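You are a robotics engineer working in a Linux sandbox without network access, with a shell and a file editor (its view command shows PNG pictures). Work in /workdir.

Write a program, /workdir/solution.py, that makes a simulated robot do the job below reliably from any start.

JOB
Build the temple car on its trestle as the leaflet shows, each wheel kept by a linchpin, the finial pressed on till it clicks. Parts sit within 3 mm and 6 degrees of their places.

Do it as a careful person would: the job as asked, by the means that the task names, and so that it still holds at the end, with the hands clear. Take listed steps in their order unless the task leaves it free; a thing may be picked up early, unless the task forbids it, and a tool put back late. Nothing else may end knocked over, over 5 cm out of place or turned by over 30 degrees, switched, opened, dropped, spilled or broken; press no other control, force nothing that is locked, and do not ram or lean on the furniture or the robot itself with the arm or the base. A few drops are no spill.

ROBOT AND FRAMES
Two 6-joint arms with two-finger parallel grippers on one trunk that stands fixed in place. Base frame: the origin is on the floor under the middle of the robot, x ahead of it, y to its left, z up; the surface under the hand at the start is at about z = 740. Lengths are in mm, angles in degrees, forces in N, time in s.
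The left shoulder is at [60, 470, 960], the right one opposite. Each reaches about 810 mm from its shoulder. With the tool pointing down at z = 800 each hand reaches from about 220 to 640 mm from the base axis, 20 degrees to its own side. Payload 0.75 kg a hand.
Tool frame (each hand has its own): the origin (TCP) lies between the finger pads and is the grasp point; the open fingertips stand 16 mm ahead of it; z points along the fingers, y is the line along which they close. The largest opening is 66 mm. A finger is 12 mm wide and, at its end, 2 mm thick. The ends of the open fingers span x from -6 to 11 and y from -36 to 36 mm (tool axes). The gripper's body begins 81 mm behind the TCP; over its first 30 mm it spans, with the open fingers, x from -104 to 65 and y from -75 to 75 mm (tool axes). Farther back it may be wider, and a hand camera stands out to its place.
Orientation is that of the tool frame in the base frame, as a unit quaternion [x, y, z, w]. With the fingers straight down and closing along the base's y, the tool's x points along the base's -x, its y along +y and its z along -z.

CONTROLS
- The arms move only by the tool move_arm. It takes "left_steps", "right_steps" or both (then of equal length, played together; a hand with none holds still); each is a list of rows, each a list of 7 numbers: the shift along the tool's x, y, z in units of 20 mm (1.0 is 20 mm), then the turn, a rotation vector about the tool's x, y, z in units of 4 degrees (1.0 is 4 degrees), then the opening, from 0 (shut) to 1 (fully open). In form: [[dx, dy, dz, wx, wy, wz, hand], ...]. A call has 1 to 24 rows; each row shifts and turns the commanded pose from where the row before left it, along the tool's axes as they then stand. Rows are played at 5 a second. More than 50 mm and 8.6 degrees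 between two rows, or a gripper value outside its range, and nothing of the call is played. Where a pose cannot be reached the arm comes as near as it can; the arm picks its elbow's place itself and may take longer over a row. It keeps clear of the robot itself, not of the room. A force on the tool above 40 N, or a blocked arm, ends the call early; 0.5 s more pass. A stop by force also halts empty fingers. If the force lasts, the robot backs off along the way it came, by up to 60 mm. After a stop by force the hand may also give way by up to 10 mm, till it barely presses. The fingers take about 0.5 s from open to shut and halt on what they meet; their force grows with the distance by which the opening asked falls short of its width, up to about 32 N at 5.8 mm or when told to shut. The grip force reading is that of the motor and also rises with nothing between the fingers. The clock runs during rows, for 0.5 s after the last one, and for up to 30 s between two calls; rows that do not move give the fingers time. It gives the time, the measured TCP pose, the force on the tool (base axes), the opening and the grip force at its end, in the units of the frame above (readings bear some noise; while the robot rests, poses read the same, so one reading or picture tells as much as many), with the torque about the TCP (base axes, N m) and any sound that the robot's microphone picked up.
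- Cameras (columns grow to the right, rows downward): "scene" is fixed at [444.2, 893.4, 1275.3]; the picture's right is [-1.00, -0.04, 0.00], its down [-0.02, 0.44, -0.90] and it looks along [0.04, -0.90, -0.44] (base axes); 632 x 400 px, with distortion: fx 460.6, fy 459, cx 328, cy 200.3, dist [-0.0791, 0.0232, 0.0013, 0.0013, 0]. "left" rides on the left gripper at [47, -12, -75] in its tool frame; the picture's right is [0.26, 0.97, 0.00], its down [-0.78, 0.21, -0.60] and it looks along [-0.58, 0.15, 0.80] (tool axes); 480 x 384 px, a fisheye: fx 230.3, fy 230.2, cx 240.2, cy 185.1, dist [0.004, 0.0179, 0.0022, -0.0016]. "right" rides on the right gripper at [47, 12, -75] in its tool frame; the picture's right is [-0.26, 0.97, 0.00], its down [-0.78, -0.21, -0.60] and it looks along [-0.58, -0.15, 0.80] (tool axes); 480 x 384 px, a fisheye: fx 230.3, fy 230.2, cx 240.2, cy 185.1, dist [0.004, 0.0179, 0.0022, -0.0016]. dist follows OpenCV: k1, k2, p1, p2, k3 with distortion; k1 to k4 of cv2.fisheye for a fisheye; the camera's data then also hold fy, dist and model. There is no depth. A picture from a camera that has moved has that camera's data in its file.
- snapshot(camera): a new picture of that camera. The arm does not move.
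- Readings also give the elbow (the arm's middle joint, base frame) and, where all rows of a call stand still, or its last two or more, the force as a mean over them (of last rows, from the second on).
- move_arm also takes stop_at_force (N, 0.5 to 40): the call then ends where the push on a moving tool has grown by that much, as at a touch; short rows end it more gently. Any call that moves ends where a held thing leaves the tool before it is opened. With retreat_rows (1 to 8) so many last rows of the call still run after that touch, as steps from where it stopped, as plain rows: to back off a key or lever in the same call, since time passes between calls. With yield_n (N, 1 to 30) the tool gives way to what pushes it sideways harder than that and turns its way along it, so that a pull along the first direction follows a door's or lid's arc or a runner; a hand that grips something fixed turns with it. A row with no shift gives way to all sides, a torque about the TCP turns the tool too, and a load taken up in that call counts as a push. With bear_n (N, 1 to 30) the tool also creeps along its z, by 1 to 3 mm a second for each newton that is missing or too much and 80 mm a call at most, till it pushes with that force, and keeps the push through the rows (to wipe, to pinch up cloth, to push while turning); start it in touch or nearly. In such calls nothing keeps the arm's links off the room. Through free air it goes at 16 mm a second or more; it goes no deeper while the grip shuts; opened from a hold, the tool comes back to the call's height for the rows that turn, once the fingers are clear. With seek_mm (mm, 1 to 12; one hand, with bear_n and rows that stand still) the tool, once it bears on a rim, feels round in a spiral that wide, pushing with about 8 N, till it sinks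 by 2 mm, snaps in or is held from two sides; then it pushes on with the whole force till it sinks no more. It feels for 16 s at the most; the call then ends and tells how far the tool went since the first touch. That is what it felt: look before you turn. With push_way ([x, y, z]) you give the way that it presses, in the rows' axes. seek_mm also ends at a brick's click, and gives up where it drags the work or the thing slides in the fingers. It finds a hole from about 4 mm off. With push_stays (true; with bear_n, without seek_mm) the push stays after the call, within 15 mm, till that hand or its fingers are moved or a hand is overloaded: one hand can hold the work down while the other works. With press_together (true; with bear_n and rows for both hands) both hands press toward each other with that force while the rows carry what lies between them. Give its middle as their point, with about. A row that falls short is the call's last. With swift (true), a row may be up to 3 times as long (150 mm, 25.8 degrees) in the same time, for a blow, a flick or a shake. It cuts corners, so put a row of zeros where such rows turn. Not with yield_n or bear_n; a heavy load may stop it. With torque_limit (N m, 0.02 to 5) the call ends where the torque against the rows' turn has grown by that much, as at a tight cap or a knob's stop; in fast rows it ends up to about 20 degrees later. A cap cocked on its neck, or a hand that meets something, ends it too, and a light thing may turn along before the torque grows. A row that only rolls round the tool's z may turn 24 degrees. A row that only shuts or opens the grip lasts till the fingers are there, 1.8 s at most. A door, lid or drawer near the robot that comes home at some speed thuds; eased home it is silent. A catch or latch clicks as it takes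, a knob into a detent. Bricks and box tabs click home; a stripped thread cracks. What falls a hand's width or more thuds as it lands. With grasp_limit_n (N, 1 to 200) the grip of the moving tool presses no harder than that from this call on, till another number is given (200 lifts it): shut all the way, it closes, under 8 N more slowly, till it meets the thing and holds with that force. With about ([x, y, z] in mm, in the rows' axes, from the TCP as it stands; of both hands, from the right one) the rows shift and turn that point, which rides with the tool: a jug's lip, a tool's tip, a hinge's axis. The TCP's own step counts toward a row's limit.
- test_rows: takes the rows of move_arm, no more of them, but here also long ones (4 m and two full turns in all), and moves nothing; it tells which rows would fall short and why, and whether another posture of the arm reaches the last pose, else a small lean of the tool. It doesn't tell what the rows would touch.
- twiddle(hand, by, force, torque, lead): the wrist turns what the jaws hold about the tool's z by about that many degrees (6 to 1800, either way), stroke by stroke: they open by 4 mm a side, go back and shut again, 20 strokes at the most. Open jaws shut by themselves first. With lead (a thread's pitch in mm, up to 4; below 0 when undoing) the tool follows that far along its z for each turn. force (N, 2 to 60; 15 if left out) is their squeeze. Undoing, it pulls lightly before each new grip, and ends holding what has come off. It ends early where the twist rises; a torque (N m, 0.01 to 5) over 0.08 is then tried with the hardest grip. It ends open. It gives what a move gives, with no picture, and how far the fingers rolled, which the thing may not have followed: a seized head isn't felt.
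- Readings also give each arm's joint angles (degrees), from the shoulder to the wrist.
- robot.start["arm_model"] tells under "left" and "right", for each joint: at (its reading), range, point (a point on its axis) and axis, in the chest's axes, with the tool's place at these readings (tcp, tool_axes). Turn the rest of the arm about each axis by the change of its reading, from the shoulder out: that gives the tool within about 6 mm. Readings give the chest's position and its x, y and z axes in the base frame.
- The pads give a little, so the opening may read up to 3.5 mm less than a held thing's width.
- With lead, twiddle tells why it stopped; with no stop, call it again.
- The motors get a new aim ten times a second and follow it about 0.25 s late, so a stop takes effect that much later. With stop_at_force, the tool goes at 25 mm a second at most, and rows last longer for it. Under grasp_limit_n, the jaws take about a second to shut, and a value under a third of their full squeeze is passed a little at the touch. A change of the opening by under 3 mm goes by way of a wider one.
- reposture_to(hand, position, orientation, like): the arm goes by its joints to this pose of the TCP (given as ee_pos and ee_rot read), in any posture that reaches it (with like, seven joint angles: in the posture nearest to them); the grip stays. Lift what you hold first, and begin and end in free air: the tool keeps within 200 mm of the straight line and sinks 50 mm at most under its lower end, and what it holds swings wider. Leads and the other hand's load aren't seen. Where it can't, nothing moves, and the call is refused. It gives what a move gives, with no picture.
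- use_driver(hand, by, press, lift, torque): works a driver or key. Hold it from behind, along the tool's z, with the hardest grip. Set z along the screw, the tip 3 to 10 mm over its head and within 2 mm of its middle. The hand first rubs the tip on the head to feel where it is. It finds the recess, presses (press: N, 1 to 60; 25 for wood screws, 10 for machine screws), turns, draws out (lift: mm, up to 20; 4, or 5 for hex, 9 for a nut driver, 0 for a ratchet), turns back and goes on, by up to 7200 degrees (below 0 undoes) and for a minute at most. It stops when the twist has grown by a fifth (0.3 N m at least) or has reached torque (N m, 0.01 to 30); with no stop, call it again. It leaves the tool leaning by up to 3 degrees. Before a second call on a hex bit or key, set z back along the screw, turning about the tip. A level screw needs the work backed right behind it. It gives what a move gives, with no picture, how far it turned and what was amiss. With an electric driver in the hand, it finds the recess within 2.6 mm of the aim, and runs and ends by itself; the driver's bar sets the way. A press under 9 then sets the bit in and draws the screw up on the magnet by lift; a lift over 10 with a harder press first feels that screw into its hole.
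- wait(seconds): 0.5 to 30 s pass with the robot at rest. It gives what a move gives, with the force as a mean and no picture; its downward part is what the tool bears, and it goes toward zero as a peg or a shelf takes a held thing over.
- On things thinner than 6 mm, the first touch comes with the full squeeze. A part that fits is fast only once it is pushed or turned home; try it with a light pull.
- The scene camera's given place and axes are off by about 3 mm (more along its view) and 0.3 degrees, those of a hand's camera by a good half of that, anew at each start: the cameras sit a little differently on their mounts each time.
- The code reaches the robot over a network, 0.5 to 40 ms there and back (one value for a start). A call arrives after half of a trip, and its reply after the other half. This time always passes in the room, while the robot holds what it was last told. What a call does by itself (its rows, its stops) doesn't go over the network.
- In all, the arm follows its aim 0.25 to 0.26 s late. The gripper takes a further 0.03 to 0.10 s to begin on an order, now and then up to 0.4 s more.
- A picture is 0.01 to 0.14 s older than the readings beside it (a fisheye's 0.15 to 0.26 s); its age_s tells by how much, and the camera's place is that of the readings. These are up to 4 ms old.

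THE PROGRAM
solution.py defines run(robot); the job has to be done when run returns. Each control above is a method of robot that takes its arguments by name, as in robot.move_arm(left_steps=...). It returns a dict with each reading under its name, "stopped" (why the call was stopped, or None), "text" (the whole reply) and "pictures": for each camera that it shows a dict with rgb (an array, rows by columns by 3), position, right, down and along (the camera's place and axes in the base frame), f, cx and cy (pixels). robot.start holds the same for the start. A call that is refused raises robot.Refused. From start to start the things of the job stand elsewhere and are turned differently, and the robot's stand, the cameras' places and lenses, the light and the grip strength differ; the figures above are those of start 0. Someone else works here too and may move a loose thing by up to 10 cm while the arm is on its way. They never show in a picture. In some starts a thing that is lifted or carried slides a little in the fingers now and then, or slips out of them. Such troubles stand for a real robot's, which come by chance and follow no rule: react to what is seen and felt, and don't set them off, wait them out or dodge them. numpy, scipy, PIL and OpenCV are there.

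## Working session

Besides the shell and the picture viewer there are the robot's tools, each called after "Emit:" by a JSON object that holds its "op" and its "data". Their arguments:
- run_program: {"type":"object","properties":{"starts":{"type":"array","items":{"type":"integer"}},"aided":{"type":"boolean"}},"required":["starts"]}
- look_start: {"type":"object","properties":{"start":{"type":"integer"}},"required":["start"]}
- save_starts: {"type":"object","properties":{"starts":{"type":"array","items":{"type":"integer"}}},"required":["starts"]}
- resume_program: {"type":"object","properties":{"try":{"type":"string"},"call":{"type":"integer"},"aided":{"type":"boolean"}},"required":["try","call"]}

Start 0 reads:
clock: 0.0
left_ee_pos: [351.0, 227.6, 1068.6]
left_ee_rot: [0.001, 1.0, 0.003, -0.004]
left_force: [0.6, -0.7, -0.4]
left_moment: [0.03, -0.01, 0.03]
left_width: 66.0
left_grip_force: 0.1
left_joint angles: [39.8, 4.2, 0.0, 83.2, 0.1, 93.2, 39.6]
left_elbow: [123.1, 417.9, 1255.1]
right_ee_pos: [266.3, -114.9, 1074.4]
right_ee_rot: [-0.001, 1.0, -0.004, -0.002]
right_force: [-1.1, -1.2, -0.6]
right_moment: [-0.02, 0.03, 0.02]
right_width: 66.0
right_grip_force: 0.1
right_joint angles: [59.9, 10.7, 0.0, 73.5, 0.0, 96.3, 59.7]
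right_elbow: [117.0, -370.9, 1244.0]
chest position: [0.1, 0.1, 959.9]
chest axes: [[1.0, 0.0, 0.0], [0.0, 1.0, 0.0], [0.0, 0.0, 1.0]]
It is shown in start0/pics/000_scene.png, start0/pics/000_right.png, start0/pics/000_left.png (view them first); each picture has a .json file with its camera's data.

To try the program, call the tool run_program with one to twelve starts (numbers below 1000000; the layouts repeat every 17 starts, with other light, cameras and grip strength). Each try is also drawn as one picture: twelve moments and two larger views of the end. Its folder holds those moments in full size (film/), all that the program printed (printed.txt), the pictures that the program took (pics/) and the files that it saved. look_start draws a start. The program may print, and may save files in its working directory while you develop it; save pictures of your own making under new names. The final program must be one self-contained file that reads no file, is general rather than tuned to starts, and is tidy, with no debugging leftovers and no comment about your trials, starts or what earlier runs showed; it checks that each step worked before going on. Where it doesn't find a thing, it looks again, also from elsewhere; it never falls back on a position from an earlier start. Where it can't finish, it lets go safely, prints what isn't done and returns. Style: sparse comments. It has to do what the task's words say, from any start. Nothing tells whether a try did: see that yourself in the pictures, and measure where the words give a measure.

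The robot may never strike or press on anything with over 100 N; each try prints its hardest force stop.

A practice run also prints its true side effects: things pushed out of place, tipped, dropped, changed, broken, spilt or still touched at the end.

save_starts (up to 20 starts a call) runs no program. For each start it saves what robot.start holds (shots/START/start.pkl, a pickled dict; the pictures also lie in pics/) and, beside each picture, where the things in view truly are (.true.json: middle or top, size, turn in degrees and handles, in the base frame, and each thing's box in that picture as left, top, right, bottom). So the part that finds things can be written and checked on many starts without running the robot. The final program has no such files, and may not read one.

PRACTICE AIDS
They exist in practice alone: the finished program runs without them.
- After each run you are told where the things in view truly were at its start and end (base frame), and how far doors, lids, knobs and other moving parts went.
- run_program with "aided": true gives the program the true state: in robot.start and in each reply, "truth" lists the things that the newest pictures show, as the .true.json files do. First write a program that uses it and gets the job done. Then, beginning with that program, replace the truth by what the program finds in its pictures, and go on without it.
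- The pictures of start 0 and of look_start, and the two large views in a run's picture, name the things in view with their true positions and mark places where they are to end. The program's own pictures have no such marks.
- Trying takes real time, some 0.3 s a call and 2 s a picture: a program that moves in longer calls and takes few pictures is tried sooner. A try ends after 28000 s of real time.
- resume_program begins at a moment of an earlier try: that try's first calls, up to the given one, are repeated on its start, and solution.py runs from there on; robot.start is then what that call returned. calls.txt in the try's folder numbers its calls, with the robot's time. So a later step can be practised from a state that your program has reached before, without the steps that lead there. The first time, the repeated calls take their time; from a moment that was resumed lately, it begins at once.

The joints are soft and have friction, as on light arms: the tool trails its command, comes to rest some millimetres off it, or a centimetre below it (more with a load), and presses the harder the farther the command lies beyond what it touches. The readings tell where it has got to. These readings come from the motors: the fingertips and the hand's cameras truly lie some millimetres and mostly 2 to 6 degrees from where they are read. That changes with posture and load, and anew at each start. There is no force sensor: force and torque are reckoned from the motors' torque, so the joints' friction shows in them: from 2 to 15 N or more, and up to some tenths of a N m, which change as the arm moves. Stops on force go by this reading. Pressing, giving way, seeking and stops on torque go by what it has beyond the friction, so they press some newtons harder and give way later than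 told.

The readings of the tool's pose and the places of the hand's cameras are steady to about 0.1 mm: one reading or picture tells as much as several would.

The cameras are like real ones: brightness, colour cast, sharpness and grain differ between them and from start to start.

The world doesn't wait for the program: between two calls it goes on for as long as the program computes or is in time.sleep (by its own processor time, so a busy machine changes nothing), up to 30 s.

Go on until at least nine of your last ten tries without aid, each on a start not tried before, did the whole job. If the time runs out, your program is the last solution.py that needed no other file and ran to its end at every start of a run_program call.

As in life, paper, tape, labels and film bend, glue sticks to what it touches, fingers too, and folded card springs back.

```bash
cd /workdir && ls -laR . | head -50 && cat start0/pics/*.json | head -200; nproc; free -g; python3 -V
```

```text
.:
total 16
drwxr-xr-x  4 agent agent 4096 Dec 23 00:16 .
drwxr-xr-x 22 root  root  4096 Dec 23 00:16 ..
drwxr-xr-x  2 agent agent 4096 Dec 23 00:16 pics
drwxr-xr-x  3 agent agent 4096 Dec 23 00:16 start0

./pics:
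total 8
drwxr-xr-x 2 agent agent 4096 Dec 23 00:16 .
drwxr-xr-x 4 agent agent 4096 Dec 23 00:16 ..

./start0:
total 12
drwxr-xr-x 3 agent agent 4096 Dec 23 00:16 .
drwxr-xr-x 4 agent agent 4096 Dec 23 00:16 ..
drwxr-xr-x 2 agent agent 4096 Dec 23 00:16 pics

./start0/pics:
total 944
drwxr-xr-x 2 agent agent   4096 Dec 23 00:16 .
drwxr-xr-x 3 agent agent   4096 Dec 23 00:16 ..
-rw-r--r-- 1 agent agent    271 Jan  1  1970 000_left.json
-rw-r--r-- 1 agent agent 282347 Jan  1  1970 000_left.png
-rw-r--r-- 1 agent agent    272 Jan  1  1970 000_right.json
-rw-r--r-- 1 agent agent 240442 Jan  1  1970 000_right.png
-rw-r--r-- 1 agent agent    273 Jan  1  1970 000_scene.json
-rw-r--r-- 1 agent agent 421508 Jan  1  1970 000_scene.png
{"position": [304.2, 215.5, 1144.6], "right": [-0.2536, 0.9673, 0.0066], "down": [0.7812, 0.2008, 0.5911], "along": [0.5704, 0.1551, -0.8066], "f": 230.3, "cx": 240.2, "cy": 185.1, "fy": 230.2, "dist": [0.004, 0.0179, 0.0022, -0.0016], "model": "fisheye", "age_s": 0.252}{"position": [219.2, -102.9, 1150.5], "right": [0.255, 0.9668, -0.0091], "down": [0.7778, -0.1995, 0.5959], "along": [0.5743, -0.1591, -0.803], "f": 230.3, "cx": 240.2, "cy": 185.1, "fy": 230.2, "dist": [0.004, 0.0179, 0.0022, -0.0016], "model": "fisheye", "age_s": 0.205}{"position": [444.2, 893.4, 1275.3], "right": [-0.9991, -0.0433, 0.0], "down": [-0.019, 0.439, -0.8983], "along": [0.0389, -0.8974, -0.4394], "f": 460.6, "cx": 328.0, "cy": 200.3, "fy": 459.0, "dist": [-0.0791, 0.0232, 0.0013, 0.0013, 0], "model": "radial", "age_s": 0.066}2
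               total        used        free      shared  buff/cache   available
Mem:               3           0           3           0           0           3
Swap:              0           0           0
Python 3.13.15
```

View /workdir/start0/pics/000_scene.png

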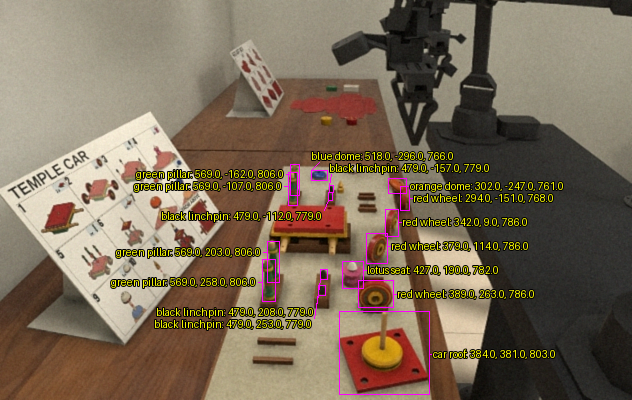

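View /workdir/start0/pics/000_right.png

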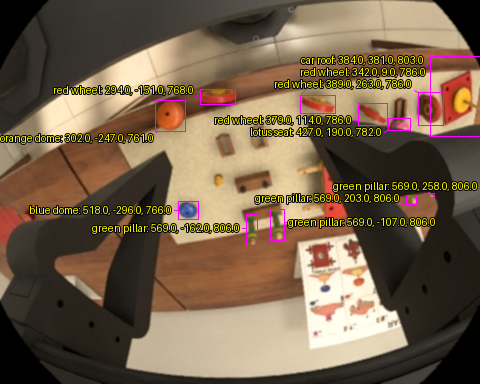

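View /workdir/start0/pics/000_left.png

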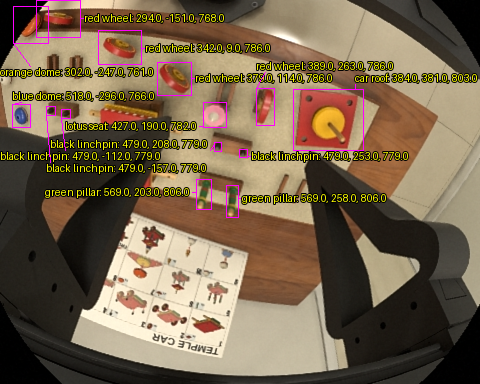

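Emit:
{"op": "save_starts", "data": {"starts": [0,1,2,3,4,5,6,7,8,9,10,11,12,13,14,15,16]}}

```text
shots/0: start.pkl, pics/000_scene.true.json, pics/000_right.true.json, pics/000_left.true.json
shots/1: start.pkl, pics/000_scene.true.json, pics/000_right.true.json, pics/000_left.true.json
shots/2: start.pkl, pics/000_scene.true.json, pics/000_right.true.json, pics/000_left.true.json
shots/3: start.pkl, pics/000_scene.true.json, pics/000_right.true.json, pics/000_left.true.json
shots/4: start.pkl, pics/000_scene.true.json, pics/000_right.true.json, pics/000_left.true.json
shots/5: start.pkl, pics/000_scene.true.json, pics/000_right.true.json, pics/000_left.true.json
shots/6: start.pkl, pics/000_scene.true.json, pics/000_right.true.json, pics/000_left.true.json
shots/7: start.pkl, pics/000_scene.true.json, pics/000_right.true.json, pics/000_left.true.json
shots/8: start.pkl, pics/000_scene.true.json, pics/000_right.true.json, pics/000_left.true.json
shots/9: start.pkl, pics/000_scene.true.json, pics/000_right.true.json, pics/000_left.true.json
shots/10: start.pkl, pics/000_scene.true.json, pics/000_right.true.json, pics/000_left.true.json
shots/11: start.pkl, pics/000_scene.true.json, pics/000_right.true.json, pics/000_left.true.json
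shots/12: start.pkl, pics/000_scene.true.json, pics/000_right.true.json, pics/000_left.true.json
shots/13: start.pkl, pics/000_scene.true.json, pics/000_right.true.json, pics/000_left.true.json
shots/14: start.pkl, pics/000_scene.true.json, pics/000_right.true.json, pics/000_left.true.json
shots/15: start.pkl, pics/000_scene.true.json, pics/000_right.true.json, pics/000_left.true.json
shots/16: start.pkl, pics/000_scene.true.json, pics/000_right.true.json, pics/000_left.true.json
```

Emit:
{"op": "look_start", "data": {"start": 1}}

```text
clock: 0.0
left_ee_pos: [310.7, 170.1, 1059.6]
left_ee_rot: [0.001, 1.0, 0.005, -0.003]
left_force: [-0.4, 0.3, -0.8]
left_moment: [-0.02, -0.01, -0.03]
left_width: 66.0
left_grip_force: 0.0
left_joint angles: [50.1, 6.6, 0.0, 81.8, 0.0, 92.3, 50.0]
left_elbow: [120.2, 397.8, 1251.1]
right_ee_pos: [275.4, -91.4, 1065.6]
right_ee_rot: [0.0, 1.0, -0.006, -0.003]
right_force: [0.2, -0.1, -0.2]
right_moment: [0.02, 0.0, 0.03]
right_width: 66.0
right_grip_force: 0.0
right_joint angles: [60.4, 16.0, 0.0, 67.6, -0.1, 97.2, 60.3]
right_elbow: [129.0, -348.0, 1232.0]
chest position: [-0.1, 0.2, 960.0]
chest axes: [[1.0, 0.0004, 0.0], [-0.0004, 1.0, 0.0], [0.0, 0.0, 1.0]]
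pictures: runs/002_start1/pics/000_scene.png, runs/002_start1/pics/000_right.png, runs/002_start1/pics/000_left.png
```

```bash
cd /workdir && ls shots/0 shots/0/pics; cat shots/0/pics/000_scene.true.json; echo; python3 -c "
import pickle
d=pickle.load(open('shots/0/start.pkl','rb'))
for k,v in d.items():
    if k=='pictures':
        for c,p in v.items(): print(c,{a:(b if a!='rgb' else b.shape) for a,b in p.items()})
    else: print(k,':',v)
"; pip list 2>/dev/null; which gcc g++ cc
```

```text
shots/0:
pics
start.pkl

shots/0/pics:
000_left.json
000_left.png
000_left.true.json
000_right.json
000_right.png
000_right.true.json
000_scene.json
000_scene.png
000_scene.true.json
{"time_s": 0.0, "things": [{"name": "red wheel", "centre": [379.0, 114.0, 786.0], "size": [18.0, 57.0, 57.0], "yaw": 145.0, "tilt": 0, "foot_top_z": [758.0, 815.0], "box": [366, 233, 387, 263]}, {"name": "black linchpin", "centre": [479.0, 208.0, 779.0], "size": [12.0, 12.0, 36.0], "yaw": -90.0, "tilt": 0, "foot_top_z": [761.0, 797.0], "box": [320, 269, 327, 279]}, {"name": "red wheel", "centre": [389.0, 263.0, 786.0], "size": [18.0, 57.0, 57.0], "yaw": -90.0, "tilt": 0, "foot_top_z": [758.0, 815.0], "box": [358, 280, 393, 307]}, {"name": "black linchpin", "centre": [479.0, 253.0, 779.0], "size": [12.0, 12.0, 36.0], "yaw": -90.0, "tilt": 0, "foot_top_z": [761.0, 797.0], "box": [318, 285, 325, 295]}, {"name": "red wheel", "centre": [342.0, 9.0, 786.0], "size": [18.0, 57.0, 57.0], "yaw": 158.0, "tilt": 0, "foot_top_z": [758.0, 815.0], "box": [385, 209, 398, 236]}, {"name": "black linchpin", "centre": [479.0, -112.0, 779.0], "size": [12.0, 12.0, 36.0], "yaw": -90.0, "tilt": 0, "foot_top_z": [761.0, 797.0], "box": [328, 192, 332, 200]}, {"name": "red wheel", "centre": [294.0, -151.0, 768.0], "size": [18.0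, 57.0, 57.0], "yaw": 167.0, "tilt": 0, "foot_top_z": [740.0, 797.0], "box": [400, 186, 409, 210]}, {"name": "black linchpin", "centre": [479.0, -157.0, 779.0], "size": [12.0, 12.0, 36.0], "yaw": -90.0, "tilt": 0, "foot_top_z": [761.0, 797.0], "box": [329, 185, 333, 192]}, {"name": "green pillar", "centre": [569.0, 203.0, 806.0], "size": [18.0, 18.0, 90.0], "yaw": -90.0, "tilt": 0, "foot_top_z": [761.0, 851.0], "box": [267, 241, 279, 282]}, {"name": "green pillar", "centre": [569.0, 258.0, 806.0], "size": [18.0, 18.0, 90.0], "yaw": -90.0, "tilt": 0, "foot_top_z": [761.0, 851.0], "box": [262, 259, 275, 301]}, {"name": "green pillar", "centre": [569.0, -107.0, 806.0], "size": [18.0, 18.0, 90.0], "yaw": -90.0, "tilt": 0, "foot_top_z": [761.0, 851.0], "box": [288, 172, 297, 205]}, {"name": "green pillar", "centre": [569.0, -162.0, 806.0], "size": [18.0, 18.0, 90.0], "yaw": -90.0, "tilt": 0, "foot_top_z": [761.0, 851.0], "box": [290, 164, 299, 195]}, {"name": "lotus seat", "centre": [427.0, 190.0, 782.0], "size": [36.0, 35.0, 48.0], "yaw": 53.0, "tilt": 0, "foot_top_z": [758.0, 806.0], "box": [342, 261, 363, 288]}, {"name": "car roof", "centre": [384.0, 381.0, 803.0], "size": [104.0, 104.0, 91.0], "yaw": -75.0, "tilt": 0, "foot_top_z": [758.0, 849.0], "box": [339, 311, 429, 394]}, {"name": "orange dome", "centre": [302.0, -247.0, 761.0], "size": [54.0, 51.0, 18.0], "yaw": 121.0, "tilt": 33, "foot_top_z": [734.0, 788.0], "box": [388, 178, 406, 193]}, {"name": "blue dome", "centre": [518.0, -296.0, 766.0], "size": [44.0, 42.0, 17.0], "yaw": -27.0, "tilt": 0, "foot_top_z": [758.0, 775.0], "box": [311, 170, 327, 180]}]}
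stopped : None
text : clock: 0.0
left_ee_pos: [351.0, 227.6, 1068.6]
left_ee_rot: [0.001, 1.0, 0.003, -0.004]
left_force: [0.6, -0.7, -0.4]
left_moment: [0.03, -0.01, 0.03]
left_width: 66.0
left_grip_force: 0.1
left_joint angles: [39.8, 4.2, 0.0, 83.2, 0.1, 93.2, 39.6]
left_elbow: [123.1, 417.9, 1255.1]
right_ee_pos: [266.3, -114.9, 1074.4]
right_ee_rot: [-0.001, 1.0, -0.004, -0.002]
right_force: [-1.1, -1.2, -0.6]
right_moment: [-0.02, 0.03, 0.02]
right_width: 66.0
right_grip_force: 0.1
right_joint angles: [59.9, 10.7, 0.0, 73.5, 0.0, 96.3, 59.7]
right_elbow: [117.0, -370.9, 1244.0]
chest position: [0.1, 0.1, 959.9]
chest axes: [[1.0, 0.0, 0.0], [0.0, 1.0, 0.0], [0.0, 0.0, 1.0]]
clock : 0.0
left_ee_pos : [351.0, 227.6, 1068.6]
left_ee_rot : [0.001, 1.0, 0.003, -0.004]
left_force : [0.6, -0.7, -0.4]
left_moment : [0.03, -0.01, 0.03]
left_width : 66.0
left_grip_force : 0.1
left_joint angles : [39.8, 4.2, 0.0, 83.2, 0.1, 93.2, 39.6]
left_elbow : [123.1, 417.9, 1255.1]
right_ee_pos : [266.3, -114.9, 1074.4]
right_ee_rot : [-0.001, 1.0, -0.004, -0.002]
right_force : [-1.1, -1.2, -0.6]
right_moment : [-0.02, 0.03, 0.02]
right_width : 66.0
right_grip_force : 0.1
right_joint angles : [59.9, 10.7, 0.0, 73.5, 0.0, 96.3, 59.7]
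right_elbow : [117.0, -370.9, 1244.0]
chest position : [0.1, 0.1, 959.9]
chest axes : [[1.0, 0.0, 0.0], [0.0, 1.0, 0.0], [0.0, 0.0, 1.0]]
scene {'position': array([ 444.2,  893.4, 1275.3]), 'right': array([-0.9991, -0.0433,  0.    ]), 'down': array([-0.019 ,  0.439 , -0.8983]), 'along': array([ 0.0389, -0.8974, -0.4394]), 'f': 460.6, 'cx': 328.0, 'cy': 200.3, 'fy': 459.0, 'dist': array([-0.0791,  0.0232,  0.0013,  0.0013,  0.    ]), 'model': 'radial', 'age_s': 0.066, 'rgb': (400, 632, 3)}
right {'position': array([ 219.2, -102.9, 1150.5]), 'right': array([ 0.255 ,  0.9668, -0.0091]), 'down': array([ 0.7778, -0.1995,  0.5959]), 'along': array([ 0.5743, -0.1591, -0.803 ]), 'f': 230.3, 'cx': 240.2, 'cy': 185.1, 'fy': 230.2, 'dist': array([ 0.004 ,  0.0179,  0.0022, -0.0016]), 'model': 'fisheye', 'age_s': 0.205, 'rgb': (384, 480, 3)}
left {'position': array([ 304.2,  215.5, 1144.6]), 'right': array([-0.2536,  0.9673,  0.0066]), 'down': array([0.7812, 0.2008, 0.5911]), 'along': array([ 0.5704,  0.1551, -0.8066]), 'f': 230.3, 'cx': 240.2, 'cy': 185.1, 'fy': 230.2, 'dist': array([ 0.004 ,  0.0179,  0.0022, -0.0016]), 'model': 'fisheye', 'age_s': 0.252, 'rgb': (384, 480, 3)}
arm_model : {'left': {'at': [39.75, 4.19, 0.0, 83.25, 0.13, 93.17, 39.59], 'range': [[-175.0, 175.0], [-104.0, 70.0], [0.0, 0.0], [2.0, 178.0], [-175.0, 175.0], [-105.0, 126.0], [-175.0, 175.0]], 'point': [[60.0, 470.0, -48.1], [60.0, 470.0, 0.0], [60.0, 470.0, 0.0], [122.5, 418.0, 294.9], [276.1, 290.2, 303.8], [352.9, 226.4, 308.3], [351.9, 226.9, 203.5]], 'axis': [[0.0, 0.0, -1.0], [0.6395, 0.7688, 0.0], [0.0, 0.0, 0.0], [0.6395, 0.7688, 0.0], [-0.768, 0.6388, -0.0447], [0.6396, 0.7687, -0.0022], [0.0095, -0.0051, 0.9999]], 'slides': [False, False, False, False, False, False, False], 'tcp': [351.1, 227.4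, 108.5], 'tool_axes': [[-1.0, 0.0021, 0.0088], [0.0021, 1.0, 0.005], [-0.0087, 0.0051, -0.9999]]}, 'right': {'at': [59.85, 10.66, 0.0, 73.53, -0.02, 96.34, 59.71], 'range': [[-175.0, 175.0], [-104.0, 70.0], [0.0, 0.0], [2.0, 178.0], [-175.0, 175.0], [-105.0, 126.0], [-175.0, 175.0]], 'point': [[60.0, -470.0, -48.0], [60.0, -470.0, 0.0], [60.0, -470.0, 0.0], [117.3, -371.4, 283.8], [217.2, -199.3, 304.0], [267.2, -113.3, 314.2], [266.7, -114.2, 209.4]], 'axis': [[0.0, 0.0, 1.0], [-0.8647, 0.5022, 0.0], [0.0, 0.0, 0.0], [-0.8647, 0.5022, 0.0], [0.4997, 0.8603, 0.1012], [-0.8647, 0.5023, -0.0004], [-0.0043, -0.0081, -1.0]], 'slides': [False, False, False, False, False, False, False], 'tcp': [266.4, -114.9, 114.4], 'tool_axes': [[-1.0, -0.0016, 0.0035], [-0.0016, 1.0, -0.0081], [-0.0035, -0.0081, -1.0]]}}which: no gcc in (/usr/local/sbin:/usr/local/bin:/usr/sbin:/usr/bin:/sbin:/bin)
which: no g++ in (/usr/local/sbin:/usr/local/bin:/usr/sbin:/usr/bin:/sbin:/bin)
which: no cc in (/usr/local/sbin:/usr/local/bin:/usr/sbin:/usr/bin:/sbin:/bin)
```

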